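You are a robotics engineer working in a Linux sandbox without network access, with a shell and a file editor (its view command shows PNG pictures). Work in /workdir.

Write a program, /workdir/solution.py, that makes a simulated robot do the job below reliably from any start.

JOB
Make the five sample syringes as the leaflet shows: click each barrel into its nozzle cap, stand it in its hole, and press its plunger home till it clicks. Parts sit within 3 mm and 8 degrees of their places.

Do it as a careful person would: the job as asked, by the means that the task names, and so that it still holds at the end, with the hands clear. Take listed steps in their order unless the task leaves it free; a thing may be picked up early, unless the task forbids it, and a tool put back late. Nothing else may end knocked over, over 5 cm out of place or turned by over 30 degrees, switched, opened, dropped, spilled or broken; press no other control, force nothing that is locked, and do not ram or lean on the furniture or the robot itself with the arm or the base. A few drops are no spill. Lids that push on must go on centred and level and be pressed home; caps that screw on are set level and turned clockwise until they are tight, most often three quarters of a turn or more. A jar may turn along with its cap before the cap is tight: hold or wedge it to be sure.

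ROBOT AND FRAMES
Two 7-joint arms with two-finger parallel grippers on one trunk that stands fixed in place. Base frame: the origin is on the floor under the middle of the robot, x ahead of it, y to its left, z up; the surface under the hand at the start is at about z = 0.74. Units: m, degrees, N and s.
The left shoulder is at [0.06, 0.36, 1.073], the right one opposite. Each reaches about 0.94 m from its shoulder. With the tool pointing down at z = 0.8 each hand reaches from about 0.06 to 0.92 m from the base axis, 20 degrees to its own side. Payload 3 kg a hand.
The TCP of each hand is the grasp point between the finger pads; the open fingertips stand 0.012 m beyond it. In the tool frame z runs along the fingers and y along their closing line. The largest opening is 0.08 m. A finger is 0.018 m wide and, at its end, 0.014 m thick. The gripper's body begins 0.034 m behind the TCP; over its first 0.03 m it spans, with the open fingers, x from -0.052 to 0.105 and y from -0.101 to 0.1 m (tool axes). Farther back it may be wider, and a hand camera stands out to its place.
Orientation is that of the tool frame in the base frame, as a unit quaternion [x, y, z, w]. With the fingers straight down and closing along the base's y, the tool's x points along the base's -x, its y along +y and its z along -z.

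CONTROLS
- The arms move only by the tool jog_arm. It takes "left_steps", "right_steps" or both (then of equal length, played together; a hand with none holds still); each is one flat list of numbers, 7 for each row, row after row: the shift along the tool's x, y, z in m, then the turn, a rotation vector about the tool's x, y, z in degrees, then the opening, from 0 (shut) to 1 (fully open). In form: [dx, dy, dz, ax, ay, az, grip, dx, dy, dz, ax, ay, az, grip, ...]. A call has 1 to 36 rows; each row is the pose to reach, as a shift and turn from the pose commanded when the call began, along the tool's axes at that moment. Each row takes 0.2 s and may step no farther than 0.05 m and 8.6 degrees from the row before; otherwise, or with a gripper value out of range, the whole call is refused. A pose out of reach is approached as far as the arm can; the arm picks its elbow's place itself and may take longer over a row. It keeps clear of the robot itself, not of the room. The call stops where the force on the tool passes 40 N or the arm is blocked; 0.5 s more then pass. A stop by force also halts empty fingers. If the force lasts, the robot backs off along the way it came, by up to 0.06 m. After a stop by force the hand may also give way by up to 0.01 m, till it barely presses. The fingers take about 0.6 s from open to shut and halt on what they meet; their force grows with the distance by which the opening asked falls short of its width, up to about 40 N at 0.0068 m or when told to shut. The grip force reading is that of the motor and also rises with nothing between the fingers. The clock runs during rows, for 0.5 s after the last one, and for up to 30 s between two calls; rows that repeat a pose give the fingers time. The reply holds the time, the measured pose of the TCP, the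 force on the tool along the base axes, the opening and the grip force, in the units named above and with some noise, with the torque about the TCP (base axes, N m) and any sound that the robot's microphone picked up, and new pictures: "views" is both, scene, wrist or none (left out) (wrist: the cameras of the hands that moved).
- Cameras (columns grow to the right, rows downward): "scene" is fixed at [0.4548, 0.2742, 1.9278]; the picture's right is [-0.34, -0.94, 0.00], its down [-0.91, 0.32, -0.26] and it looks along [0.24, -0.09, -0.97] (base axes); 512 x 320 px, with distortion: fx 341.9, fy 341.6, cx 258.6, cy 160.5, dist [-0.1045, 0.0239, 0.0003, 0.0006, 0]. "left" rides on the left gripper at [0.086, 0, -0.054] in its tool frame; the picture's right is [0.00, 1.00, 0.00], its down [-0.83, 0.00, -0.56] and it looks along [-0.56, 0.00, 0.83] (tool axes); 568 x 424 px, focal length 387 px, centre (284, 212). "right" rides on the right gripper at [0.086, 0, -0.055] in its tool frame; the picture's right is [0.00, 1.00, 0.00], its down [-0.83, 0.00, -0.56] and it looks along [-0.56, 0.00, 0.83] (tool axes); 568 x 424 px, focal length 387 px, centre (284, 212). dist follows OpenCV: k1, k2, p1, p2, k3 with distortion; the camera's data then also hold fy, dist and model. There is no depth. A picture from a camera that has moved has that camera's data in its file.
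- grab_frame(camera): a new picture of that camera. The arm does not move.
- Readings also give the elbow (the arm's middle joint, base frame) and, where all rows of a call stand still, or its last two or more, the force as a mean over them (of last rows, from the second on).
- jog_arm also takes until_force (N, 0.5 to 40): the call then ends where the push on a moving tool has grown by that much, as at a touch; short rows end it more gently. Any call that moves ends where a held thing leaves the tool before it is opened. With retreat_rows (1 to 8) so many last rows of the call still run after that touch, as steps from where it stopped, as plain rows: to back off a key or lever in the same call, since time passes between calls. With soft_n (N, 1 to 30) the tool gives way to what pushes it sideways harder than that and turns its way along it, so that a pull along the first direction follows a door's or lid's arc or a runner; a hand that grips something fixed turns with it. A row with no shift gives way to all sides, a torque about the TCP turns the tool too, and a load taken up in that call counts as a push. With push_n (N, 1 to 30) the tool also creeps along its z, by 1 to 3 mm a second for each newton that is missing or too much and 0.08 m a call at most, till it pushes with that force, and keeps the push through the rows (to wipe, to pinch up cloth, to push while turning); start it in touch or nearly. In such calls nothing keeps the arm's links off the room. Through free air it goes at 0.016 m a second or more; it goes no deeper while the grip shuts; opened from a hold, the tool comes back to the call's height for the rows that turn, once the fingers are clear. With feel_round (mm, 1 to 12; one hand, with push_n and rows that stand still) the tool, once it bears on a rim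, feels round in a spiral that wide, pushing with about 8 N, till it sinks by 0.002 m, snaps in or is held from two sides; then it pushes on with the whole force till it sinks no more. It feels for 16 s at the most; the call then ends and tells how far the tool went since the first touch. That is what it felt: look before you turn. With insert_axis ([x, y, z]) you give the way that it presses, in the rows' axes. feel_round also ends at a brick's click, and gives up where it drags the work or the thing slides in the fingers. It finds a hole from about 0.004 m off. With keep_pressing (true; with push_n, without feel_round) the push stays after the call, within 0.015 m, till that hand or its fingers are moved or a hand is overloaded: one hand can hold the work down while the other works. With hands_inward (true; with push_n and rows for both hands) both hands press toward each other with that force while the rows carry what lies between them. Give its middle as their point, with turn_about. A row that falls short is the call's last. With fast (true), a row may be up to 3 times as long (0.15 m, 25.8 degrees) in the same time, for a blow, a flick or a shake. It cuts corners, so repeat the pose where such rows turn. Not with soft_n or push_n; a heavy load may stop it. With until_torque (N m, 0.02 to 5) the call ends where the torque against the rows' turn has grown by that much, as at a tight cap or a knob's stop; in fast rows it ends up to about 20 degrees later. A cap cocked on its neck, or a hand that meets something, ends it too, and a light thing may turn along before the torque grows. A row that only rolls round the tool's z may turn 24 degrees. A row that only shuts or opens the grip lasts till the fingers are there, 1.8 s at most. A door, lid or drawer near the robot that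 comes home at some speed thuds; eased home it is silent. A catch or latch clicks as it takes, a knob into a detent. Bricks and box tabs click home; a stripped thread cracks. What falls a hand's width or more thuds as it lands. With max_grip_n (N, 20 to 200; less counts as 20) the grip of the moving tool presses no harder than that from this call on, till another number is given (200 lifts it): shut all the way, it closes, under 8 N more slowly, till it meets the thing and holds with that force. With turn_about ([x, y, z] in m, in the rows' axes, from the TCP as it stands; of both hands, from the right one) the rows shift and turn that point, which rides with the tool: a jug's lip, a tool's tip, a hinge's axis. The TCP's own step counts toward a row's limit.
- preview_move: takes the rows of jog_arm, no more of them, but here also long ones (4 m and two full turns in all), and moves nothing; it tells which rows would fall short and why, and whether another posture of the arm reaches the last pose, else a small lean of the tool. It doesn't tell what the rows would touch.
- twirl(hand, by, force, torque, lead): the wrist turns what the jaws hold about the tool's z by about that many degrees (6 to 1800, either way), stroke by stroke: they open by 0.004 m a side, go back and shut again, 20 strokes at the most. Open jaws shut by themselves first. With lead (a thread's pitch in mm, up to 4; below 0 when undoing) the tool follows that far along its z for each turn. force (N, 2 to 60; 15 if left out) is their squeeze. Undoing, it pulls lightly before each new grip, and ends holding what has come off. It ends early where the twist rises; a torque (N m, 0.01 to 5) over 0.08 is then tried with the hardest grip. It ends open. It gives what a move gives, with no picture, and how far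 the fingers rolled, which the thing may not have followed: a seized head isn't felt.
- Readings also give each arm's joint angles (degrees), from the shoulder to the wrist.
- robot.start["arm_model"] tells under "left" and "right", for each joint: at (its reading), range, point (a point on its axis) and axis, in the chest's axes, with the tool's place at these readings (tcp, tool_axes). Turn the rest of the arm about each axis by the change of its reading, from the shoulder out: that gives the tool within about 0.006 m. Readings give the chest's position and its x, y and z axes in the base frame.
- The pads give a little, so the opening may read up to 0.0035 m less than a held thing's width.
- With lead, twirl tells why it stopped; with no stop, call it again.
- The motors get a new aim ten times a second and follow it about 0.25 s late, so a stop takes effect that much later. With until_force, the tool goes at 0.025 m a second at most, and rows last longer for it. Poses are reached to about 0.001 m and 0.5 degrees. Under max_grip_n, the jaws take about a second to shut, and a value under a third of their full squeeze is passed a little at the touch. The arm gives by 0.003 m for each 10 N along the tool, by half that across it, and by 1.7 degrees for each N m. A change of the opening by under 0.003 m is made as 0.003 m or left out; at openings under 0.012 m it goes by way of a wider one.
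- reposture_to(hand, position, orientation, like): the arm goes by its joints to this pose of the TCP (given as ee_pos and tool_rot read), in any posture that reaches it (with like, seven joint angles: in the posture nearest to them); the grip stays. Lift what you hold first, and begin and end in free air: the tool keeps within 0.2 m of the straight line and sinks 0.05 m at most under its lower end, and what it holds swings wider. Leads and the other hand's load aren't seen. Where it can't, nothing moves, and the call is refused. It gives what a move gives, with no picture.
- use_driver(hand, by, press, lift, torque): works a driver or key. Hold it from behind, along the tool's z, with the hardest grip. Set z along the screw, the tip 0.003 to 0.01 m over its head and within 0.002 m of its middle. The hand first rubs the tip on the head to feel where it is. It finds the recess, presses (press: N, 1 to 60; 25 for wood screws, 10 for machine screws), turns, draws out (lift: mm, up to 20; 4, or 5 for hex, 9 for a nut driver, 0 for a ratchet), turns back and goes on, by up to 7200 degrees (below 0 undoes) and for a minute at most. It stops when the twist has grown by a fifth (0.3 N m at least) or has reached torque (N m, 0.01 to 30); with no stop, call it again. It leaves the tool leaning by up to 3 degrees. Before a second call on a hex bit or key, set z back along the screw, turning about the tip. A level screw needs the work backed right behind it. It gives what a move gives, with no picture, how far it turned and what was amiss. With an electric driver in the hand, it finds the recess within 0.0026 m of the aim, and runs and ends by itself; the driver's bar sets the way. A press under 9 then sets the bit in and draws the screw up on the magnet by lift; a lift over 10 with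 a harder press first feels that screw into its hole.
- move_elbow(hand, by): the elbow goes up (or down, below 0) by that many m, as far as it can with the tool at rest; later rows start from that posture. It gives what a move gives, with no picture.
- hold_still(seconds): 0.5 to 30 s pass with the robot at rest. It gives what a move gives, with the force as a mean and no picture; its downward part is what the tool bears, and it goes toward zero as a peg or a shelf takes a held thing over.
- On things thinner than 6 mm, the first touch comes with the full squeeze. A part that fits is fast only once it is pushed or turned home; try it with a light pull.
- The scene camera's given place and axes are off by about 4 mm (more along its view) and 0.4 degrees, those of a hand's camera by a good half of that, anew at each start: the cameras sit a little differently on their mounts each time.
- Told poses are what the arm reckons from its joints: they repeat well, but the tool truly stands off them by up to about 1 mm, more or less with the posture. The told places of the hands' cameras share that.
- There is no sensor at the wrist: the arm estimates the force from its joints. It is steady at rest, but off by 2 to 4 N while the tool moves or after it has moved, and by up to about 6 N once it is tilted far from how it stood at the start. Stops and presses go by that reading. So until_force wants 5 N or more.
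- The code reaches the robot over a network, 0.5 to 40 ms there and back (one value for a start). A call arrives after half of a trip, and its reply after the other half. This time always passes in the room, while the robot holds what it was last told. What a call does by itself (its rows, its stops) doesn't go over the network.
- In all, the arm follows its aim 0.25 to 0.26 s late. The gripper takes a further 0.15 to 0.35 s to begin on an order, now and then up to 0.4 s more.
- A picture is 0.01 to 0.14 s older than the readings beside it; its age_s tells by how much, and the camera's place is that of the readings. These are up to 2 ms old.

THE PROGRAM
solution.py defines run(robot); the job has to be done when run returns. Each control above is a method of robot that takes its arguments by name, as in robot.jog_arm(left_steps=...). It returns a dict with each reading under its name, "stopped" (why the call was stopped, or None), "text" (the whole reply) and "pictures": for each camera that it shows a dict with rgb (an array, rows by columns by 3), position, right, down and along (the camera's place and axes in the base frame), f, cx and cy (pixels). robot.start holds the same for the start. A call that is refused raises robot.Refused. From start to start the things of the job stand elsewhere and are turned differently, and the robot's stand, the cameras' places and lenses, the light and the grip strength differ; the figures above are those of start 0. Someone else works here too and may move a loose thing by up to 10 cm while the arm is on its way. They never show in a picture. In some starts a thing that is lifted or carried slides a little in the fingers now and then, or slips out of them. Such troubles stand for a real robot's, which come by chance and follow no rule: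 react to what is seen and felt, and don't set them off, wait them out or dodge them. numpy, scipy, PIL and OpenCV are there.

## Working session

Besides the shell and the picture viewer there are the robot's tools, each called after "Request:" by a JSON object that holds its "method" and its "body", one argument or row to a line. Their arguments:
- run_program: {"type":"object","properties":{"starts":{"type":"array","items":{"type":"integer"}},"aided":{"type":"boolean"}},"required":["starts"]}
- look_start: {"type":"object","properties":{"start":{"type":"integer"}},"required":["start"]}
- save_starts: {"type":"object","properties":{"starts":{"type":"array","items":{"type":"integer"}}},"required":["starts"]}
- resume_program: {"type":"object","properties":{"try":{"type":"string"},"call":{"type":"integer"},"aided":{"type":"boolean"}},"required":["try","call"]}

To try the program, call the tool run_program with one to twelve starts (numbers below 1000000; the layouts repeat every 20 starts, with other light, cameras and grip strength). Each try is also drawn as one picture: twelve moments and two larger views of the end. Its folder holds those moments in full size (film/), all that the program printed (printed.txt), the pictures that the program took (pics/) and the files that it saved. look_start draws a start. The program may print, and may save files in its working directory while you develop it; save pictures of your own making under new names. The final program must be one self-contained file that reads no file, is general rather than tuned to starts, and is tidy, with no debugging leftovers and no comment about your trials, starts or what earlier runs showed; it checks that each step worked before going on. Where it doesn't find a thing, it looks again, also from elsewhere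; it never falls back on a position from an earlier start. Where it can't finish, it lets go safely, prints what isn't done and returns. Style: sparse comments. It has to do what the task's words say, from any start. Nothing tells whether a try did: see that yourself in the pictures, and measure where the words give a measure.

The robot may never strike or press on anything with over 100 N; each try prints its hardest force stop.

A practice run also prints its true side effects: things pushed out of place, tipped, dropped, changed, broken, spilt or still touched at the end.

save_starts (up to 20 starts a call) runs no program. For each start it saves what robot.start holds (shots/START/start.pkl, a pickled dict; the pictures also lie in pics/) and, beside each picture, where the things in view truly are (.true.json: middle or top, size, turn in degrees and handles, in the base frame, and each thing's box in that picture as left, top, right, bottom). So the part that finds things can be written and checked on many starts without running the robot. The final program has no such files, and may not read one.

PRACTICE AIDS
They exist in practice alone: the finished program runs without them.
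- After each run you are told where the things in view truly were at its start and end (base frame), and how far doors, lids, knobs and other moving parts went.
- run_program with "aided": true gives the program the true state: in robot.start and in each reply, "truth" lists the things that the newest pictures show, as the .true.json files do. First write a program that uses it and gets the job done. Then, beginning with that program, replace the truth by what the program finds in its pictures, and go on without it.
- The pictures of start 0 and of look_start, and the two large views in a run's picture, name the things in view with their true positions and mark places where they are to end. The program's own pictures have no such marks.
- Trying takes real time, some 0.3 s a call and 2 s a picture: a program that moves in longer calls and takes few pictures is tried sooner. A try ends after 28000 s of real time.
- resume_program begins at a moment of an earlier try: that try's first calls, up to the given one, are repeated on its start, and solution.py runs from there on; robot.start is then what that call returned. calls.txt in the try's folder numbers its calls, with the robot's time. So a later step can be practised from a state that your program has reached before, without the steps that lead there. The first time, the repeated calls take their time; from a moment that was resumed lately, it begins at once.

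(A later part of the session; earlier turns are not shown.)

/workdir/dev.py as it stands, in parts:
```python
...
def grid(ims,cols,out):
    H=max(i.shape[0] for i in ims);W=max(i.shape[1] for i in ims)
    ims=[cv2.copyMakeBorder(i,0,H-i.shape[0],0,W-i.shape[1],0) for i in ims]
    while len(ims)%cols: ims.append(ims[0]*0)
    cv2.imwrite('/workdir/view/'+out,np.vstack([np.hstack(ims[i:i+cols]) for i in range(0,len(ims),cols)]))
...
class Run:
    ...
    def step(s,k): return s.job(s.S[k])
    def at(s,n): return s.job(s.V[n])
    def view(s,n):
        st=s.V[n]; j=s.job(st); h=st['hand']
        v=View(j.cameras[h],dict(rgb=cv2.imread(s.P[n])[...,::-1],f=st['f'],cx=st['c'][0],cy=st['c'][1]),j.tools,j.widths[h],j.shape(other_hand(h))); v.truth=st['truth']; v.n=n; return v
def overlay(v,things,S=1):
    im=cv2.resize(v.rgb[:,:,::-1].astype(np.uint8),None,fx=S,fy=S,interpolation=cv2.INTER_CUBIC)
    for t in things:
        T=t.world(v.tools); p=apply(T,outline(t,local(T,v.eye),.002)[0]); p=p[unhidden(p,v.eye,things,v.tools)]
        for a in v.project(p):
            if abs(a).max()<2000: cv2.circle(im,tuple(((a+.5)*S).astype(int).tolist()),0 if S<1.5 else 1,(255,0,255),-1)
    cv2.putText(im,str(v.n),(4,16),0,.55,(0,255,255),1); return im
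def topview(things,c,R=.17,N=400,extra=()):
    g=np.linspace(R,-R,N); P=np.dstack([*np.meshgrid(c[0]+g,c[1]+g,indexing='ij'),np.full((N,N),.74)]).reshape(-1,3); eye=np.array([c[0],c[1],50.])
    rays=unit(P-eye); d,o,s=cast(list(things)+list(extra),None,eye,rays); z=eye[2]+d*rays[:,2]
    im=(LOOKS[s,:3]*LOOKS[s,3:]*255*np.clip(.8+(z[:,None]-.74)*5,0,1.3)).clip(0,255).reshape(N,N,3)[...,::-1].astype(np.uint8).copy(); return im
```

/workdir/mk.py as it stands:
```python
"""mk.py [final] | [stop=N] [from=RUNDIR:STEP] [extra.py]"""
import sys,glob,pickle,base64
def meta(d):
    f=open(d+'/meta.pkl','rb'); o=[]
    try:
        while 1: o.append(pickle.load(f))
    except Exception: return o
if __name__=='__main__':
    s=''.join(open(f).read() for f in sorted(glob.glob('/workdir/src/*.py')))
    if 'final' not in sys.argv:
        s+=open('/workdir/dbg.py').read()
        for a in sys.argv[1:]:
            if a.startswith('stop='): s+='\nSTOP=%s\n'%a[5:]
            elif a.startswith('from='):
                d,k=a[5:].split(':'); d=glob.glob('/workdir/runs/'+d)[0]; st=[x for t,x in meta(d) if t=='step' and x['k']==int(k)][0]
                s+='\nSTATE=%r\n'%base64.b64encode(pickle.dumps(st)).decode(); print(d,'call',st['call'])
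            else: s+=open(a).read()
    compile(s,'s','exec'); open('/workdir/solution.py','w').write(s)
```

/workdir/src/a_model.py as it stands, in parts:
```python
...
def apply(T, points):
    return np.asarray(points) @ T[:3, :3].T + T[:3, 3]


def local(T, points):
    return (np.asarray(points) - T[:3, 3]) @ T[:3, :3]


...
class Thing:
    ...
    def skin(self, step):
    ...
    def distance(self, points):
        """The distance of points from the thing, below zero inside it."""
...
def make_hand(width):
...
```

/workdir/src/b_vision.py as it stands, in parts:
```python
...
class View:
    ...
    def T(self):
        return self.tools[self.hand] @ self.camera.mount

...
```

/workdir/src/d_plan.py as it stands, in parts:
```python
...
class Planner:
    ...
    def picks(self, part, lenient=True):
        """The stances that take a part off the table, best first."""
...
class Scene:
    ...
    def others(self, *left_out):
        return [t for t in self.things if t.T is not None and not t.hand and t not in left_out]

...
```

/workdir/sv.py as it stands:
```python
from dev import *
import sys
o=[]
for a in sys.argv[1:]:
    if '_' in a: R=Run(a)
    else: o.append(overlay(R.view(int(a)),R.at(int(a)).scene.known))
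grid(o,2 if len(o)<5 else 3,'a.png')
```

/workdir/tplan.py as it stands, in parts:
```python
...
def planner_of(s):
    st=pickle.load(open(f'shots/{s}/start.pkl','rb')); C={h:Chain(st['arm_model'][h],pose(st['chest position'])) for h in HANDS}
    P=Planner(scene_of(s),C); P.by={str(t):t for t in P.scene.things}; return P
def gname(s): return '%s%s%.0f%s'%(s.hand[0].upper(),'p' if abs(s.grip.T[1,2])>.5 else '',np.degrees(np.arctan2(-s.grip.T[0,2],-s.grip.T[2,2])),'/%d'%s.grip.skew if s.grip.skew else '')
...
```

```bash
cd /workdir && awk '/^STEP 2 /,/^STEP 7 /' runs/015_start5/log.txt | cut -c1-200; awk '/^STEP 52 /,/^STEP 57 /' runs/015_start11/log.txt | cut -c1-220
```

```text
STEP 2 call 88 clock 151.8 cpu 47 held None
  plan 1.2 30 ml barrel left pinch [0.81 0.21 0.76] [0.78 0.59]
      c89 rep r [ 419.2 -420.2 1100. ] F [1.8, -0.7, -0.8] w 0.08   
      c90 rep l [788.8 188.4 914.5] F [0.8, 1.1, 0.2] w 0.08   
      pic 23 left
      c93 rep l [840.8 162.2 884.7] F [-0.5, -0.6, 1.1] w 0.08   
      pic 24 left
      c96 jog l [840.7 162.1 884.9] F [-0.5, -0.1, 0.6] w 0.0296   
      c97 jog l [841.  162.1 845. ] F [0.1, 0.2, 2.4] w 0.0296 5  
      c98 jog l [840.8 161.3 804.6] F [0.5, -0.9, 1.3] w 0.0296 5  
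      c99 jog l [841.2 161.3 786.3] F [0.8, -0.5, 0.8] w 0.0296 5  
      c100 jog l [841.5 161.7 783.3] F [0.3, -1.1, 2.2] w 0.0296 5  stopped in row 5 (left hand): the force on the tool changed by as much as was asked; the commanded pose now li
      c102 jog l [841.4 161.6 783.2] F [0.0, 0.2, 0.5] w 0.0296 5  stopped in row 3 (left hand): the force on the tool changed by as much as was asked; the commanded pose now li
      c104 jog l [841.4 161.6 783.2] F [0.2, 0.4, -0.2] w 0.0177   
      c105 jog l [841.4 161.3 798.5] F [1.7, 0.4, -0.7] w 0.0177   
      c106 jog l [840.8 161.9 857.7] F [1.4, -0.8, -0.4] w 0.0177   
      c107 jog l [840.8 161.9 857.6] F [1.3, -0.6, -0.3] w 0.0797   
  SETBACK the fingers did not close on the 30 ml barrel
STEP 3 call 107 clock 183.8 cpu 51 held None
  plan 1.2 30 ml barrel left pinch [0.81 0.21 0.76] [0.78 0.6 ]
      c108 rep l [789.7 189.3 914.8] F [2.0, -0.3, 0.0] w 0.0797   
      pic 25 left
      c111 rep l [839.8 163.7 887.4] F [0.4, 0.0, 1.0] w 0.0797   
      pic 26 left
      c114 jog l [839.9 164.5 887. ] F [0.9, 0.5, 0.4] w 0.0365   
      c115 jog l [839.9 164.5 847.2] F [1.5, -0.2, 0.5] w 0.0365 5  
      c116 jog l [840.3 164.9 807.3] F [0.5, 0.0, 2.5] w 0.0365 5  
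      c117 jog l [840.7 164.  785.7] F [0.7, -1.0, 0.5] w 0.0365 5  
      c118 jog l [840.7 164.3 785. ] F [-0.4, -0.4, 1.2] w 0.0365 5  stopped in row 3 (left hand): the force on the tool changed by as much as was asked; the commanded pose now li
      c120 jog l [840.4 164.3 785. ] F [1.3, 1.3, 1.8] w 0.0367 5  stopped in row 4 (left hand): the force on the tool changed by as much as was asked; the commanded pose now li
      c122 jog l [840.4 164.3 785. ] F [1.4, 1.0, 1.0] w 0.0246   
      c123 jog l [840.9 164.6 800.4] F [1.0, 0.4, -0.1] w 0.0246   
      c124 jog l [840.4 164.7 861.4] F [0.3, 0.6, -0.6] w 0.0246   
      c125 jog l [840.5 165.  861.5] F [-0.2, 0.3, 0.1] w 0.08   
  SETBACK the fingers did not close on the 30 ml barrel
STEP 4 call 125 clock 211.3 cpu 55 held None
  plan 3.7 30 ml barrel left pinch [0.81 0.21 0.76] [0.78 0.59]
      c126 rep l [785.7 197.  914.7] F [0.8, -0.2, 0.5] w 0.08   
      pic 27 left
      c129 rep l [841.9 160.5 885.4] F [-0.4, 0.9, 1.0] w 0.08   
      pic 28 left
      c132 jog l [841.9 160.6 885.6] F [0.1, 1.1, 0.6] w 0.0299   
      c133 jog l [841.9 160.6 845.8] F [0.0, 0.8, 1.5] w 0.0299 5  
      c134 jog l [842.4 160.  806.7] F [1.0, -0.3, 2.2] w 0.0299 5  
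      c135 jog l [842.6 160.7 785.7] F [0.3, 0.5, 1.2] w 0.0299 5  
      c136 jog l [842.7 160.4 783.1] F [1.6, 0.3, 1.7] w 0.0299 5  stopped in row 5 (left hand): the force on the tool changed by as much as was asked; the commanded pose now li
      c138 jog l [842.5 159.9 782.4] F [1.5, -0.2, 0.2] w 0.0299 5  stopped in row 3 (left hand): the force on the tool changed by as much as was asked; the commanded pose now li
      c140 jog l [842.4 160.  782.7] F [1.6, 0.5, 1.6] w 0.0179   
      c141 jog l [841.9 160.  797.4] F [0.3, 0.2, -0.2] w 0.0179   
      c142 jog l [842.  159.7 861.3] F [1.2, 1.0, 0.4] w 0.0179   
      c143 jog l [842.5 159.7 861.4] F [1.3, 0.9, 1.4] w 0.08   
  SETBACK the fingers did not close on the 30 ml barrel
STEP 5 call 143 clock 239.5 cpu 59 held None
  plan 3.7 30 ml barrel left pinch [0.81 0.2  0.76] [0.78 0.6 ]
      c144 rep l [790.7 188.1 914.6] F [2.3, -0.1, 1.2] w 0.08   
      pic 29 left
      c147 rep l [841.  163.8 888.8] F [0.1, 0.0, 1.0] w 0.08   
      pic 30 left
      c150 jog l [840.8 163.6 889. ] F [0.5, -0.3, 1.8] w 0.0361   
      c151 jog l [841.5 163.6 849.2] F [0.4, 0.4, 2.2] w 0.0361 5  
      c152 jog l [841.7 162.9 808.9] F [1.5, -0.8, 3.0] w 0.0361 5  
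      c153 jog l [841.2 162.7 785.9] F [1.6, -0.6, 1.5] w 0.0361 5  
      c154 jog l [841.7 163.3 785.2] F [0.5, -0.2, 0.2] w 0.0361 5  stopped in row 4 (left hand): the force on the tool changed by as much as was asked; the commanded pose now li
      c156 jog l [841.6 162.9 785.2] F [0.5, 0.5, 1.3] w 0.0361 5  stopped in row 3 (left hand): the force on the tool changed by as much as was asked; the commanded pose now li
      c158 jog l [841.6 162.8 785.2] F [0.4, 0.3, 1.2] w 0.0241   
      c159 jog l [841.8 163.9 799.8] F [0.2, -0.6, -0.4] w 0.0241   
      c160 jog l [841.4 163.2 863.1] F [0.3, 0.2, -0.7] w 0.0241   
      c161 jog l [841.3 162.8 863.3] F [-0.2, 0.1, -0.4] w 0.08   
  SETBACK the fingers did not close on the 30 ml barrel
STEP 6 call 161 clock 270.1 cpu 67 held None
  plan 3.0 30 ml barrel left pinch [0.81 0.2  0.76] [0.78 0.59]
      c162 rep l [786.7 195.9 914.7] F [1.3, 0.1, 0.5] w 0.08   
      pic 31 left
      c165 rep l [761.7 192.7 951.5] F [0.3, 0.8, -0.4] w 0.08   
      c166 rep l [851.1 166.5 894.3] F [-1.2, 0.4, 0.8] w 0.08   
      pic 32 left
      c169 jog l [851.  166.7 894.7] F [-0.6, 0.1, 0.8] w 0.0369   
      c170 jog l [850.6 166.6 854.5] F [0.4, 0.2, 0.7] w 0.0369 5  
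      c171 jog l [850.4 166.6 814.8] F [-0.1, 0.7, 1.1] w 0.0369 5  
      c172 jog l [850.1 166.8 788.4] F [1.3, -0.3, 2.0] w 0.0369 5  
      c173 jog l [850.6 166.6 783. ] F [-0.2, 0.7, 5.1] w 0.0371 5  
      c174 jog l [851.1 166.7 784.4] F [1.1, 2.0, 5.8] w 0.0022   
      c175 jog l [850.8 165.9 795.8] F [0.0, -0.9, -1.4] w 0.0022   
      c176 jog l [850.6 166.2 892.5] F [0.7, -0.7, 0.2] w 0.0022   
STEP 7 call 176 clock 297.5 cpu 72 held 30 ml barrel
STEP 52 call 907 clock 1406.5 cpu 200 held None
  plan 0.2 5 ml plunger right 50 [ 0.64 -0.41  0.78] 
      c908 rep r [ 601.5 -428.8  935.1] F [-0.1, 0.9, -1.0] w 0.0   
      c909 jog r [ 601.1 -429.8  936.3] F [0.7, 1.2, -0.9] w 0.0799   
      pic 153 right
      c912 rep r [ 639.9 -416.1  933.4] F [-1.3, -0.8, -3.1] w 0.0799   
      c913 rep r [ 639.9 -415.9  843.2] F [0.2, -2.3, -1.6] w 0.0799   
      pic 154 right
      c916 jog r [ 639.8 -415.8  843.4] F [0.2, -2.3, -1.3] w 0.04   
      c917 jog r [ 639.6 -415.6  810.8] F [-1.2, -0.3, -1.0] w 0.04 8  
      c918 jog r [ 639.7 -415.9  801.8] F [-1.1, -0.8, -0.8] w 0.04 8  
      c919 jog r [ 639.6 -415.9  801.7] F [-1.1, -0.6, -0.8] w 0.0092   
      c920 jog r [ 639.3 -415.8  827.5] F [-1.0, -2.2, -3.4] w 0.0092   
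STEP 53 call 920 clock 1426.7 cpu 201 held 5 ml plunger
      c921 rep r [ 639.2 -415.3  867.3] F [0.3, -2.0, -1.3] w 0.0092   
      c922 rep r [ 728.   255.5 1015.2] F [-0.9, -3.0, -1.5] w 0.0092   
      c923 rep r [727.7 255.8 925.7] F [0.0, -2.2, -1.8] w 0.0092   
      pic 155 right
  hold 5 ml plunger q 0.60 foot [-0.49  0.37  1.51] ang -1.9 y -0.1
      c926 jog r [727.9 256.8 914.6] F [-0.8, -1.7, -1.7] w 0.0092 8  
      c927 jog r [728.6 256.5 906.9] F [-1.6, -2.2, -2.7] w 0.0092 8  
      pic 156 right
      c930 rep l [692.2 397.9 916.6] F [0.0, -1.4, -1.3] w 0.0794   
      pic 157 left
  hold 5 ml plunger q 0.57 foot [-0.28  0.38  0.84] ang -2.5 y -0.2
  line 5 ml plunger 5 ml barrel [156, 157] [28.14 56.  ] [128.8 150. ] corr [1.15 1.11 0.41] foot [-0.56  0.39  1.24] target [729.15 257.8  758.95] [-0.13 -0.21]
      c933 jog r [729.  257.6 903.3] F [-1.2, 0.2, -1.5] w 0.0092   
      c934 jog r [729.4 257.4 899.3] F [0.5, 0.0, -1.9] w 0.0092   
  aligned [ 0.02 -0.1   1.75] [ 0.02 -0.12]
      c935 jog r [729.9 257.6 888.7] F [0.8, -0.9, 5.0] w 0.0092 11  
      c936 jog r [730.8 258.5 885.2] F [0.5, -0.2, 11.7] w 0.0092 11  
  inserted 5 ml plunger 0.0097 0.04
  SETBACK the 5 ml plunger did not go into the 5 ml barrel
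STEP 54 call 936 clock 1447.5 cpu 202 held 5 ml plunger
      c937 rep l [ 419.   419.7 1099.9] F [0.1, -1.1, 0.4] w 0.0794   
      c938 jog r [728.9 257.5 888.5] F [-2.4, -0.2, -3.3] w 0.0092   
      c939 jog r [729.7 257.3 921.3] F [1.2, -1.9, -2.7] w 0.0092   
      c940 rep r [730.1 258.4 955.9] F [-0.6, -0.5, -0.3] w 0.0092   
      pic 158 right
  hold 5 ml plunger q 0.62 foot [-2.35  0.23  3.04] ang -6.2 y -0.1
      c943 jog r [729.6 257.5 915.3] F [0.8, -2.1, -0.8] w 0.0092 8  
      c944 jog r [729.  257.8 907. ] F [1.1, -1.4, -1.0] w 0.0092 8  
      pic 159 right
      c947 rep l [656.5 382.9 917.2] F [-1.2, -0.6, -0.7] w 0.0794   
      pic 160 left
  hold 5 ml plunger q 0.61 foot [-2.27  0.25  2.72] ang -6.8 y -0.1
  line 5 ml plunger 5 ml barrel [159, 160] [35. 56.] [146.44 158.  ] corr [ 1.32  1.28 -0.52] foot [-2.01  0.25  1.98] target [729.39 256.99 758.98] [-0.09  0.06]
      c950 jog r [730.  258.5 902.4] F [1.2, -1.0, 0.7] w 0.0092   
      c951 jog r [730.7 259.2 898.9] F [1.8, -2.5, -0.4] w 0.0092   
      c952 jog r [730.7 258.9 902.9] F [0.9, -4.0, -1.1] w 0.0092   
      c953 jog r [730.1 258.2 899.4] F [1.4, -2.9, -1.6] w 0.0092   
      c954 jog r [730.4 259.1 902.6] F [-0.3, -2.2, -2.7] w 0.0092   
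      c955 jog r [730.6 258.8 898.9] F [0.2, -1.9, -1.6] w 0.0092   
  aligned [0.05 0.05 1.86] [ 0.02 -0.17]
      c956 jog r [731.4 259.6 888.3] F [-1.1, -0.4, 6.7] w 0.0092 11  
      c957 jog r [732.  259.9 885.3] F [-2.5, -0.9, 14.6] w 0.0092 11  
  inserted 5 ml plunger 0.0104 0.04
  SETBACK the 5 ml plunger did not go into the 5 ml barrel
STEP 55 call 957 clock 1474.1 cpu 203 held 5 ml plunger
      c958 rep l [ 419.5  419.8 1100. ] F [1.2, -0.7, -0.1] w 0.0794   
      c959 jog r [730.8 258.8 887. ] F [2.4, 1.4, -0.6] w 0.0092   
      c960 jog r [730.9 259.4 946.5] F [-0.6, -0.2, -0.8] w 0.0092   
      c961 rep r [731.7 258.4 926.8] F [0.1, -0.7, -0.6] w 0.0092   
      pic 161 right
  hold 5 ml plunger q 0.64 foot [-3.06  0.29  3.47] ang -8.8 y -0.1
      c964 jog r [731.3 258.4 915.4] F [-1.3, -1.7, 0.2] w 0.0092 8  
      c965 jog r [731.1 258.4 907.1] F [0.0, -2.9, -1.4] w 0.0092 8  
      pic 162 right
      c968 rep l [729.6 401.9 957.5] F [0.8, -0.9, -2.4] w 0.0794   
      c969 rep l [729.7 402.2 917.6] F [0.6, -1.4, -1.0] w 0.0794   
      pic 163 left
  hold 5 ml plunger q 0.58 foot [-3.06  0.34  3.36] ang -9.1 y -0.1
  line 5 ml plunger 5 ml barrel [162, 163] [26.71 51.  ] [124.45 144.  ] corr [0.69 1.7  0.06] foot [-3.03  0.34  3.16] target [729.24 257.83 759.29] [-0.03  0.29]
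      c972 jog r [731.5 259.5 903. ] F [0.7, -3.0, -1.3] w 0.0092   
      c973 jog r [731.8 260.  899.5] F [-1.2, -3.5, -1.8] w 0.0092   
      c974 jog r [731.5 260.1 902.6] F [-0.9, -2.3, -3.1] w 0.0092   
      c975 jog r [731.8 259.7 899. ] F [-1.0, -2.7, -1.2] w 0.0092   
      c976 jog r [732.  260.2 903.1] F [-0.4, -2.1, -2.7] w 0.0092   
      c977 jog r [732.1 260.  899. ] F [-0.2, -0.7, -2.5] w 0.0092   
      c978 jog r [732.  260.4 902.7] F [-0.8, -1.1, -1.3] w 0.0092   
      c979 jog r [731.9 260.4 898.8] F [0.6, -0.5, -2.1] w 0.0092   
  aligned [-0.36  0.37  1.39] [0.4  0.08]
      c980 jog r [732.2 260.3 887. ] F [0.3, -1.0, 1.8] w 0.0092 11  
      c981 jog r [732.6 260.3 884.4] F [1.6, -1.2, -2.7] w 0.0092 11  stopped in row 5 (right hand): the force on the tool changed by as much as was asked; the commanded pose now l
      c983 jog r [730.6 258.9 874.8] F [0.5, -0.7, -2.2] w 0.0092 11  
  inserted 5 ml plunger -0.0002 0.04
      c984 jog r [730.7 258.8 875. ] F [0.3, -0.6, -2.5] w 0.0491   
      c985 jog r [730.6 259.6 889.7] F [0.9, -1.3, -0.6] w 0.0491   
      c986 jog r [731.7 258.8 934. ] F [-0.3, -2.3, -2.8] w 0.0491   
      c987 jog r [730.7 259.3 934. ] F [-0.5, -1.9, -2.2] w 0.0799   
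STEP 56 call 987 clock 1511.9 cpu 205 held None
      c988 rep r [ 693.9  225.2 1184.4] F [-0.3, -2.2, -1.2] w 0.0799   
      c989 rep r [ 419.7 -420.1 1099.8] F [1.3, 0.6, -1.5] w 0.0799   
      c990 rep l [729.7 257.5 938.4] F [0.7, -1.9, 0.0] w 0.0794   
      c991 jog l [729.6 257.6 938. ] F [0.9, -1.4, -0.3] w 0.0   
      c992 jog l [729.5 257.8 898.1] F [0.1, -1.5, -0.1] w 0.0 11  
      c993 jog l [729.5 257.7 875.2] F [-0.5, -2.5, 0.0] w 0.0 11  
      c994 jog l [729.8 257.4 867.7] F [-0.5, -1.9, 0.2] w 0.0 11  
      c995 jog l [730.5 257.3 864. ] F [-0.1, -0.9, 2.3] w 0.0 22 snap stopped in row 11 (left hand): the force on the tool changed by as much as was asked; the commanded pose now l
  push 22 snap
  pressed 5 ml plunger True -0.0004
      c997 jog l [729.9 257.9 877.5] F [-0.9, -0.8, 0.2] w 0.0   
      c998 jog l [729.8 257.4 916.2] F [-0.6, -0.9, 0.2] w 0.0   
STEP 57 call 998 clock 1533.7 cpu 205 held None
```

```bash
cd /workdir && export OMP_NUM_THREADS=1 && cat > x1.py <<'E'
from dev import *
np.set_printoptions(precision=3)
R=Run('015_start11'); j=R.at(157); h='right'; T=j.tools[h].copy(); T[2,3]=.886
print(T, j.joints[h])
H=make_hand(.009).at(T)
for t in j.scene.others():
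    sk=apply(t.T,t.skin(.004)); d=H.distance(sk)
    if d.min()<.05: print(t,d.min(),local(T,sk[d.argmin()]))
R=Run('015_start5'); j=R.at(24); h='left'; T=j.tools[h].copy(); T[:3,3]=[.8415,.1617,.782]
print(T, j.joints[h])
H=make_hand(.0296).at(T)
for t in j.scene.others():
    sk=apply(t.T,t.skin(.002)); d=H.distance(sk)
    if d.min()<.05: print(t,d.min(),local(T,sk[d.argmin()]))
E
python x1.py; grep -h -B3 "inserted.*plunger" runs/01[45]*/log.txt | grep -v aligned | cut -c7-80 | paste - - - - | cut -c1-230 | head -50; python sv.py 015_start11 156 157 015_start5 23 24
```

```text
[[-0.445 -0.741  0.503  0.729]
 [-0.497  0.671  0.55   0.256]
 [-0.745 -0.006 -0.667  0.886]
 [ 0.     0.     0.     1.   ]] [ 43.1  69.4   0.5  51.1  14.2  11.8 -17.6]
rack 0.04930472106641928 [ 0.113 -0.039 -0.004]
10 ml plunger 0.01377232499178421 [ 0.024 -0.034 -0.014]
20 ml plunger 0.020516044341924358 [ 0.047 -0.067 -0.048]
30 ml plunger 0.03308053652687146 [ 0.065 -0.106 -0.08 ]
5 ml barrel 0.035493216265643064 [0.035 0.013 0.036]
10 ml barrel 0.025647216459361938 [ 0.035 -0.032 -0.003]
20 ml barrel 0.03270025647709208 [ 0.055 -0.074 -0.034]
30 ml barrel 0.04248567007651223 [ 0.074 -0.108 -0.068]
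[[ 0.682  0.57   0.458  0.842]
 [ 0.507 -0.82   0.266  0.162]
 [ 0.527  0.05  -0.848  0.782]
 [ 0.     0.     0.     1.   ]] [ 15.1  50.6   2.3  75.6 -41.8  38.2 -98.1]
rack 0.00651591392131403 [-0.029 -0.08  -0.048]
leaflet 0.00980161800858244 [ 0.12   0.016 -0.045]
30 ml barrel -0.0009077383129912128 [-0.006 -0.027  0.011]
c609 jog r [778.5 -59.3 936.2] F [0.2, 1.8, -0.9] w 0.0256 11  	c610 jog r [778.8 -59.1 924.4] F [-0.6, 1.3, -0.3] w 0.0256 11  	c611 jog r [778.  -59.8 915.9] F [-0.4, 1.5, 0.0] w 0.0256 11  	rted 60 ml plunger 0.0001 0.0214
	c652 jog l [779.1 158.  866.4] F [-1.1, -0.8, 1.8] w 0.0094 11  	c653 jog l [778.6 158.4 858.5] F [-1.9, -0.2, 0.9] w 0.009 11  	rted 5 ml plunger 0.0001 0.0214
	c697 jog r [776.7 101.5 911.9] F [-0.1, 1.3, -1.6] w 0.0126 11  	c698 jog r [776.8 101.5 892.8] F [-0.1, 2.5, -1.6] w 0.0126 11  	c699 jog r [776.5 101.7 884.9] F [-0.2, 2.8, -1.1] w 0.0126 11  
rted 10 ml plunger -0.0001 0.0234		c739 jog r [778.4  -5.7 940.2] F [0.8, 0.6, -1.2] w 0.0202 11  	c740 jog r [778.7  -6.2 906.5] F [0.0, 1.3, -1.3] w 0.0202 11  
c741 jog r [778.9  -6.1 899.1] F [0.6, 0.8, -0.3] w 0.0202 11  	rted 30 ml plunger 0.0003 0.0216		c783 jog r [779.6  48.4 924.5] F [-0.6, 1.9, -0.8] w 0.0166 11  
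c784 jog r [779.1  48.7 898.2] F [0.7, 1.5, -0.4] w 0.0166 11  	c785 jog r [779.5  48.8 890.2] F [-0.7, 2.1, -0.3] w 0.0166 11  	rted 20 ml plunger 0.0003 0.0222	
c585 jog r [729.1  97.6 922.6] F [-1.0, 0.4, 1.2] w 0.017 11  	c586 jog r [729.   97.6 898.9] F [-0.3, 1.1, 3.9] w 0.017 11  	c587 jog r [728.6  97.6 890.4] F [-0.7, 0.6, 2.0] w 0.017 11  	rted 20 ml plunger -0.0003 0.0226
	c642 jog r [729.3  44.5 940.8] F [-1.5, 0.5, 1.1] w 0.0206 11  	c643 jog r [729.3  44.4 906.1] F [-0.5, 1.3, 0.1] w 0.0206 11  	c644 jog r [729.2  44.9 898.9] F [-0.5, 1.2, 1.6] w 0.0206 11  
rted 30 ml plunger 0.0005 0.0215		c687 jog r [729.1  -8.6 937.6] F [-0.4, 0.1, 1.1] w 0.025 11  	c688 jog r [728.1  -9.  925.4] F [-0.5, 0.9, 1.0] w 0.025 11  
c689 jog r [728.9  -8.5 917.5] F [-0.9, -0.1, 1.1] w 0.025 11  	rted 60 ml plunger -0.0 0.0211		c747 jog l [729.5 208.6 866. ] F [-0.2, 0.3, -1.0] w 0.0091 11  
c748 jog l [729.5 209.  858.2] F [0.2, -0.7, -0.8] w 0.0091 11  	rted 5 ml plunger -0.0002 0.023		c796 jog r [728.  150.8 910.9] F [1.0, 1.5, 1.7] w 0.0126 11  
c797 jog r [727.8 150.3 891.9] F [0.8, 1.3, 1.4] w 0.0126 11  	c798 jog r [727.7 150.9 884.5] F [-0.4, 0.6, 3.4] w 0.0126 11  	rted 10 ml plunger 0.0003 0.0228	
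c625 jog r [ 729.  -157.6  939.1] F [0.2, -0.1, 0.9] w 0.0253 11  	c626 jog r [ 729.4 -157.6  921.6] F [0.5, -0.3, 0.3] w 0.0253 11  	c627 jog r [ 729.2 -157.4  914.1] F [1.0, -0.3, 0.0] w 0.0253 11  	rted 60 ml plunger 0.0002 0.0
	c675 jog l [ 729.4 -102.4  939.3] F [-1.5, 1.5, 2.6] w 0.0203 11  	c676 jog l [ 729.1 -103.1  906.3] F [0.2, 0.5, 1.4] w 0.0203 11  	c677 jog l [ 728.7 -102.1  898.2] F [-0.4, 0.2, 2.1] w 0.0203 11  
rted 30 ml plunger -0.0004 0.0237		c723 jog r [729.2  58.3 866.3] F [-0.5, 0.1, 0.2] w 0.0091 11  	c724 jog r [729.3  57.7 857.6] F [-0.6, 0.2, 0.7] w 0.0091 11  
rted 5 ml plunger 0.0001 0.0211		c769 jog r [726.9   3.5 913.4] F [0.8, -0.7, 0.7] w 0.0125 11  	c770 jog r [727.3   3.2 892.9] F [-1.2, -1.0, 0.0] w 0.0125 11  
c771 jog r [727.3   3.1 885.7] F [0.1, -1.0, 0.9] w 0.0125 11  	rted 10 ml plunger 0.0006 0.0215		c510 jog r [729.3 157.4 864.2] F [-1.2, 1.2, -0.7] w 0.0092 11  
c511 jog r [729.3 157.5 857.2] F [-0.1, 0.1, -1.2] w 0.0092 11  	rted 5 ml plunger 0.0002 0.0216		c570 jog r [728.8 103.8 914.1] F [-1.2, 0.1, -1.2] w 0.0126 11  
c571 jog r [728.5 104.2 893.2] F [0.1, 1.0, 0.4] w 0.0126 11  	c572 jog r [729.  103.9 885.3] F [-1.1, 0.5, -0.3] w 0.0126 11  	rted 10 ml plunger -0.0 0.0217	
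c644 jog r [729.1  48.7 925.5] F [0.1, 2.0, -1.2] w 0.0168 11  	c645 jog r [729.   48.6 898. ] F [-1.3, 0.7, -0.3] w 0.0168 11  	c646 jog r [729.   48.3 889.9] F [-0.9, 1.3, -0.8] w 0.0168 11  	rted 20 ml plunger -0.0004 0.022
	c690 jog r [727.9 -58.2 936.7] F [0.5, 0.5, -1.6] w 0.025 11  	c691 jog r [728.1 -58.2 923.9] F [-0.8, 0.5, -1.3] w 0.025 11  	c692 jog r [728.1 -58.4 915.5] F [-1.4, 1.6, -1.3] w 0.025 11  
rted 60 ml plunger -0.0004 0.0216		c598 jog l [730.5 257.7 863.6] F [0.8, -0.3, 1.3] w 0.009 11  	c599 jog l [730.2 258.1 855.9] F [1.1, -0.8, 0.4] w 0.009 11  
rted 5 ml plunger -0.0 0.0165		c643 jog r [728.1 149.  922.7] F [-2.4, 2.6, 1.4] w 0.0165 11  	c644 jog r [728.1 149.  899. ] F [0.3, 2.4, 2.3] w 0.0165 11  
c645 jog r [728.6 149.2 891.1] F [-0.6, 1.3, 2.9] w 0.0165 11  	rted 20 ml plunger 0.0003 0.0233		c687 jog l [729.4  41.9 936.1] F [0.3, 0.2, -0.7] w 0.0253 11  
c688 jog l [729.3  42.7 923.7] F [-0.7, 0.5, -0.8] w 0.0253 11  	c689 jog l [729.2  42.7 915.7] F [-0.6, 0.5, -1.9] w 0.0253 11  	rted 60 ml plunger -0.0003 0.0212	
c735 jog r [728.7 204.4 910.4] F [-1.7, 1.9, 1.0] w 0.0125 11  	c736 jog r [728.8 204.6 895. ] F [-1.1, 2.0, 1.3] w 0.0125 11  	c737 jog r [728.8 204.5 887.1] F [-1.1, 3.5, 1.1] w 0.0125 11  	rted 10 ml plunger -0.0 0.0256
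	c583 jog r [780.3 -52.8 940.9] F [0.1, 0.3, -0.1] w 0.0204 11  	c584 jog r [780.1 -53.  905.9] F [1.1, 0.2, 1.2] w 0.0204 11  	c585 jog r [780.1 -52.9 899.1] F [1.8, 1.1, 0.0] w 0.0204 11  
rted 30 ml plunger 0.0006 0.0226		c641 jog r [ 779.1 -108.2  936.5] F [0.8, 1.4, 0.7] w 0.0255 11  	c642 jog r [ 779.1 -108.4  924.6] F [-0.1, 0.6, 0.5] w 0.0255 11  
c643 jog r [ 779.2 -108.3  917. ] F [0.2, 1.0, 0.6] w 0.0255 11  	rted 60 ml plunger 0.0004 0.0229		c684 jog r [780.  107.7 867.2] F [0.8, 0.6, -0.8] w 0.0092 11  
c685 jog r [780.  107.5 859.3] F [0.9, -0.1, -0.5] w 0.0092 11  	rted 5 ml plunger 0.0002 0.0244		c727 jog r [779.9  -0.8 923.2] F [1.9, 0.3, 0.1] w 0.0169 11  
c728 jog r [779.6  -0.6 899.3] F [1.2, 0.6, -0.2] w 0.0169 11  	c729 jog r [779.4  -0.2 891.1] F [2.6, 0.6, -1.4] w 0.0169 11  	rted 20 ml plunger -0.0 0.0248	
c775 jog r [778.6  54.  913.2] F [1.4, 0.7, -0.9] w 0.0127 11  	c776 jog r [779.2  53.3 893.5] F [0.9, 0.2, 0.9] w 0.0127 11  	c777 jog r [778.9  53.8 885.7] F [-0.3, 0.4, 1.9] w 0.0127 11  	rted 10 ml plunger 0.0004 0.0225
	c570 jog l [779.6 209.8 865.4] F [-0.5, -0.3, -0.3] w 0.0089 11  	c571 jog l [779.5 209.5 857.5] F [-1.3, -2.0, 1.2] w 0.0089 11  	rted 5 ml plunger 0.0002 0.0201
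	c611 jog l [778.5  48.9 940.4] F [-0.5, -2.2, 0.1] w 0.0203 11  	c612 jog l [778.5  48.2 905.7] F [1.0, -1.0, -1.0] w 0.0203 11  	c613 jog l [778.2  48.5 897.7] F [0.5, -1.4, 0.1] w 0.0203 11  
rted 30 ml plunger -0.0002 0.021		c656 jog r [776.8 153.9 910.5] F [-0.2, -1.9, 0.3] w 0.0124 11  	c657 jog r [776.8 153.5 892.1] F [-0.5, -0.5, 0.2] w 0.0124 11  
c658 jog r [777.  153.6 883.8] F [0.9, -1.8, 0.3] w 0.0124 11  	rted 10 ml plunger -0.0002 0.0226		c698 jog r [777.6  98.4 923.2] F [0.3, -1.4, -0.7] w 0.0167 11  
c699 jog r [778.3  98.1 899.1] F [0.7, -1.9, 2.0] w 0.0167 11  	c700 jog r [778.3  98.  891.1] F [0.8, -2.4, -0.5] w 0.0167 11  	rted 20 ml plunger 0.0002 0.0228	
c748 jog r [778.3  -7.7 936.5] F [-1.7, -2.1, 1.2] w 0.0248 11  	c749 jog r [778.2  -7.9 925.3] F [-0.4, -0.6, 0.7] w 0.0248 11  	c750 jog r [778.4  -7.9 916.6] F [-0.9, -0.9, 3.4] w 0.0248 11  	rted 60 ml plunger -0.0003 0.0219
	c747 jog l [730.7 152.2 924.9] F [0.5, -1.0, -0.8] w 0.0167 11  	c748 jog l [730.  151.7 898.2] F [-0.8, -1.5, -0.6] w 0.0167 11  	c749 jog l [730.  151.8 890.1] F [0.5, -2.0, -0.1] w 0.0167 11  
rted 20 ml plunger -0.0003 0.0223		c795 jog r [728.6  41.7 936.1] F [-1.2, -1.5, -1.3] w 0.0257 11  	c796 jog r [728.7  41.9 924.9] F [-1.2, -3.1, -2.8] w 0.0257 11  
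c797 jog r [728.5  42.4 917. ] F [-0.2, -0.6, -3.0] w 0.0257 11  	rted 60 ml plunger 0.0005 0.0222		c845 jog r [728.3 202.8 911.4] F [-0.7, -0.9, -1.7] w 0.0127 11  
c846 jog r [728.2 202.3 895. ] F [-0.7, -2.5, -1.4] w 0.0127 11  	c847 jog r [728.3 202.5 887.2] F [-0.5, -2.8, 0.4] w 0.0127 11  	rted 10 ml plunger -0.0001 0.0256	
c891 jog r [728.8  95.1 939.7] F [0.7, -1.2, -0.7] w 0.0203 11  	c892 jog r [729.5  95.  906.4] F [1.1, -1.1, 0.6] w 0.0203 11  	c893 jog r [729.2  94.8 897.6] F [0.9, -2.3, 0.7] w 0.0203 11  	rted 30 ml plunger -0.0004 0.0224
	c935 jog r [729.9 257.6 888.7] F [0.8, -0.9, 5.0] w 0.0092 11  	c936 jog r [730.8 258.5 885.2] F [0.5, -0.2, 11.7] w 0.0092 11  	rted 5 ml plunger 0.0097 0.04
	c956 jog r [731.4 259.6 888.3] F [-1.1, -0.4, 6.7] w 0.0092 11  	c957 jog r [732.  259.9 885.3] F [-2.5, -0.9, 14.6] w 0.0092 11  	rted 5 ml plunger 0.0104 0.04
	c980 jog r [732.2 260.3 887. ] F [0.3, -1.0, 1.8] w 0.0092 11  	c981 jog r [732.6 260.3 884.4] F [1.6, -1.2, -2.7] w 0.0092 11  stopped in	c983 jog r [730.6 258.9 874.8] F [0.5, -0.7, -2.2] w 0.0092 11  
rted 5 ml plunger -0.0002 0.04		c796 jog r [728.8  -5.4 940. ] F [0.3, 1.1, 2.8] w 0.0205 11  	c797 jog r [729.2  -5.8 906. ] F [0.5, 3.0, 0.5] w 0.0205 11  
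c798 jog r [729.2  -5.7 897.9] F [1.0, 1.7, 0.7] w 0.0205 11  	rted 30 ml plunger 0.0001 0.022		c840 jog l [729.3 158.9 867. ] F [-1.2, -2.5, 0.1] w 0.0091 11  
c841 jog l [729.7 158.8 860. ] F [-0.7, -2.2, 0.3] w 0.0091 11  	rted 5 ml plunger 0.0008 0.0223		c887 jog r [727.7 103.  912.1] F [1.1, 2.8, 2.0] w 0.0129 11  
c888 jog r [727.3 102.9 892.3] F [-0.9, 2.6, 0.7] w 0.0129 11  	c889 jog r [728.2 102.7 883.7] F [-0.8, 2.6, 2.5] w 0.0129 11  	rted 10 ml plunger -0.0002 0.0223	
```

View /workdir/view/a.png

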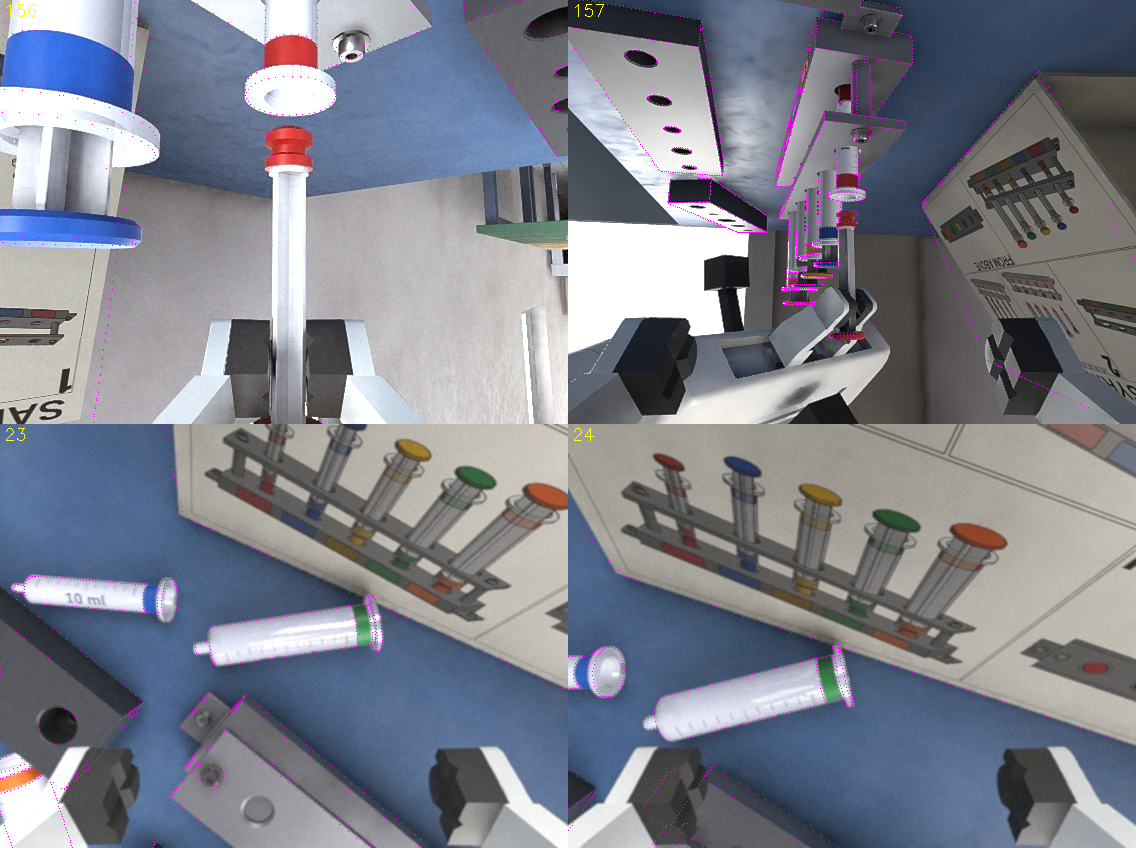

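```bash
cd /workdir && export OMP_NUM_THREADS=1 && grep -v "^      " runs/015_start19/log.txt | grep -v "hold\|line\|aligned\|STEP\|push\|standing" | cut -c1-150 | head -40; cat > x1.py <<'E'
from dev import *
from tplan import *
np.set_printoptions(precision=3)
R=Run('015_start19')
for k in (0,20):
    j=R.step(k); p=j.by['5 ml barrel']; print(p.T, j.scene.rack.T[:3,3])
    print([(gname(s),round(s.cost,1),s.blocked) for s in j.planner.picks(p)])
P=planner_of(19); p=P.by['5 ml barrel']; print(p.T); print([(gname(s),round(s.cost,1),s.blocked) for s in P.picks(p)])
j=R.step(0)
grid([topview(j.scene.known,[.72,.1],R=.2,N=424),overlay(R.view(109),R.at(109).scene.known)],2,'a.png')
E
python x1.py
```

```text
surveyed; mounts [ 0.89  1.42 -2.93] [ 0.23  0.1  -0.11] [ 1.75 -0.51  1.76] [-0.3  -0.04 -0.03]
  plan 1.4 20 ml barrel left 77 [0.67 0.26 0.75] 
   REFUSED reposture_to it found no way there; nothing moved
   REFUSED reposture_to it found no way there; nothing moved
   REFUSED reposture_to it found no way there; nothing moved
   REFUSED reposture_to it found no way there; nothing moved
   REFUSED reposture_to it found no way there; nothing moved
   REFUSED reposture_to it found no way there; nothing moved
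  SETBACK the left arm has no clear way
   REFUSED reposture_to it found no way there; nothing moved
   REFUSED reposture_to it found no way there; nothing moved
   REFUSED reposture_to it found no way there; nothing moved
   REFUSED reposture_to it found no way there; nothing moved
  inserted 20 ml barrel 0.0002 0.005
  plan 1.4 10 ml barrel left 60 [0.67 0.39 0.77] [0.72 0.53]
  SETBACK the 10 ml barrel is not where it was
  plan 0.2 10 ml barrel left -90 [0.76 0.66 0.75] [0.72 0.53]
  plan 1.0 10 ml barrel left 45 [0.72 0.58 0.75] 
  inserted 10 ml barrel 0.0004 0.0
  plan 2.8 60 ml barrel left 55 [0.82 0.32 0.76] 
  inserted 60 ml barrel 0.0003 0.005
  plan 0.2 30 ml barrel left -90 [0.65 0.58 0.76] [0.78 0.6 ]
  plan 0.4 30 ml barrel left 45 [0.72 0.6  0.76] 
  inserted 30 ml barrel -0.0004 0.005
  SETBACK there is no way to take the 5 ml barrel
  SETBACK there is no way to take the 5 ml barrel
  SETBACK there is no way to take the 5 ml barrel
  plan 0.4 60 ml plunger right 20 [ 0.73 -0.05  0.81] 
  inserted 60 ml plunger 0.0003 0.0216
  pressed 60 ml plunger True -0.0003
  plan 0.1 20 ml plunger right 20 [ 0.83 -0.21  0.8 ] 
  inserted 20 ml plunger -0.0 0.0217
  pressed 20 ml plunger True -0.0005
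  plan 0.1 30 ml plunger right 20 [ 0.62 -0.27  0.8 ] 
  inserted 30 ml plunger -0.0003 0.0212
  pressed 30 ml plunger True -0.0005
  plan 0.1 10 ml plunger right 35 [ 0.69 -0.39  0.8 ] 
  inserted 10 ml plunger -0.0003 0.023
  pressed 10 ml plunger True -0.0006
[[ 0.984 -0.068  0.163  0.738]
 [ 0.066  0.998  0.018  0.066]
 [-0.164 -0.007  0.987  0.741]
 [ 0.     0.     0.     1.   ]] [0.78 0.05 0.74]
[]
[[ 0.985 -0.069  0.16   0.739]
 [ 0.066  0.998  0.021  0.066]
 [-0.162 -0.01   0.987  0.742]
 [ 0.     0.     0.     1.   ]] [0.781 0.051 0.741]
[]
[[ 0.999  0.     0.045  0.742]
 [ 0.008  0.986 -0.168  0.074]
 [-0.044  0.168  0.985  0.741]
 [ 0.     0.     0.     1.   ]]
[('L-66', np.float64(10.0), np.True_), ('R-66', np.float64(10.0), np.True_), ('R-72', np.float64(10.0), np.True_), ('L-72', np.float64(10.0), np.True_)]
```

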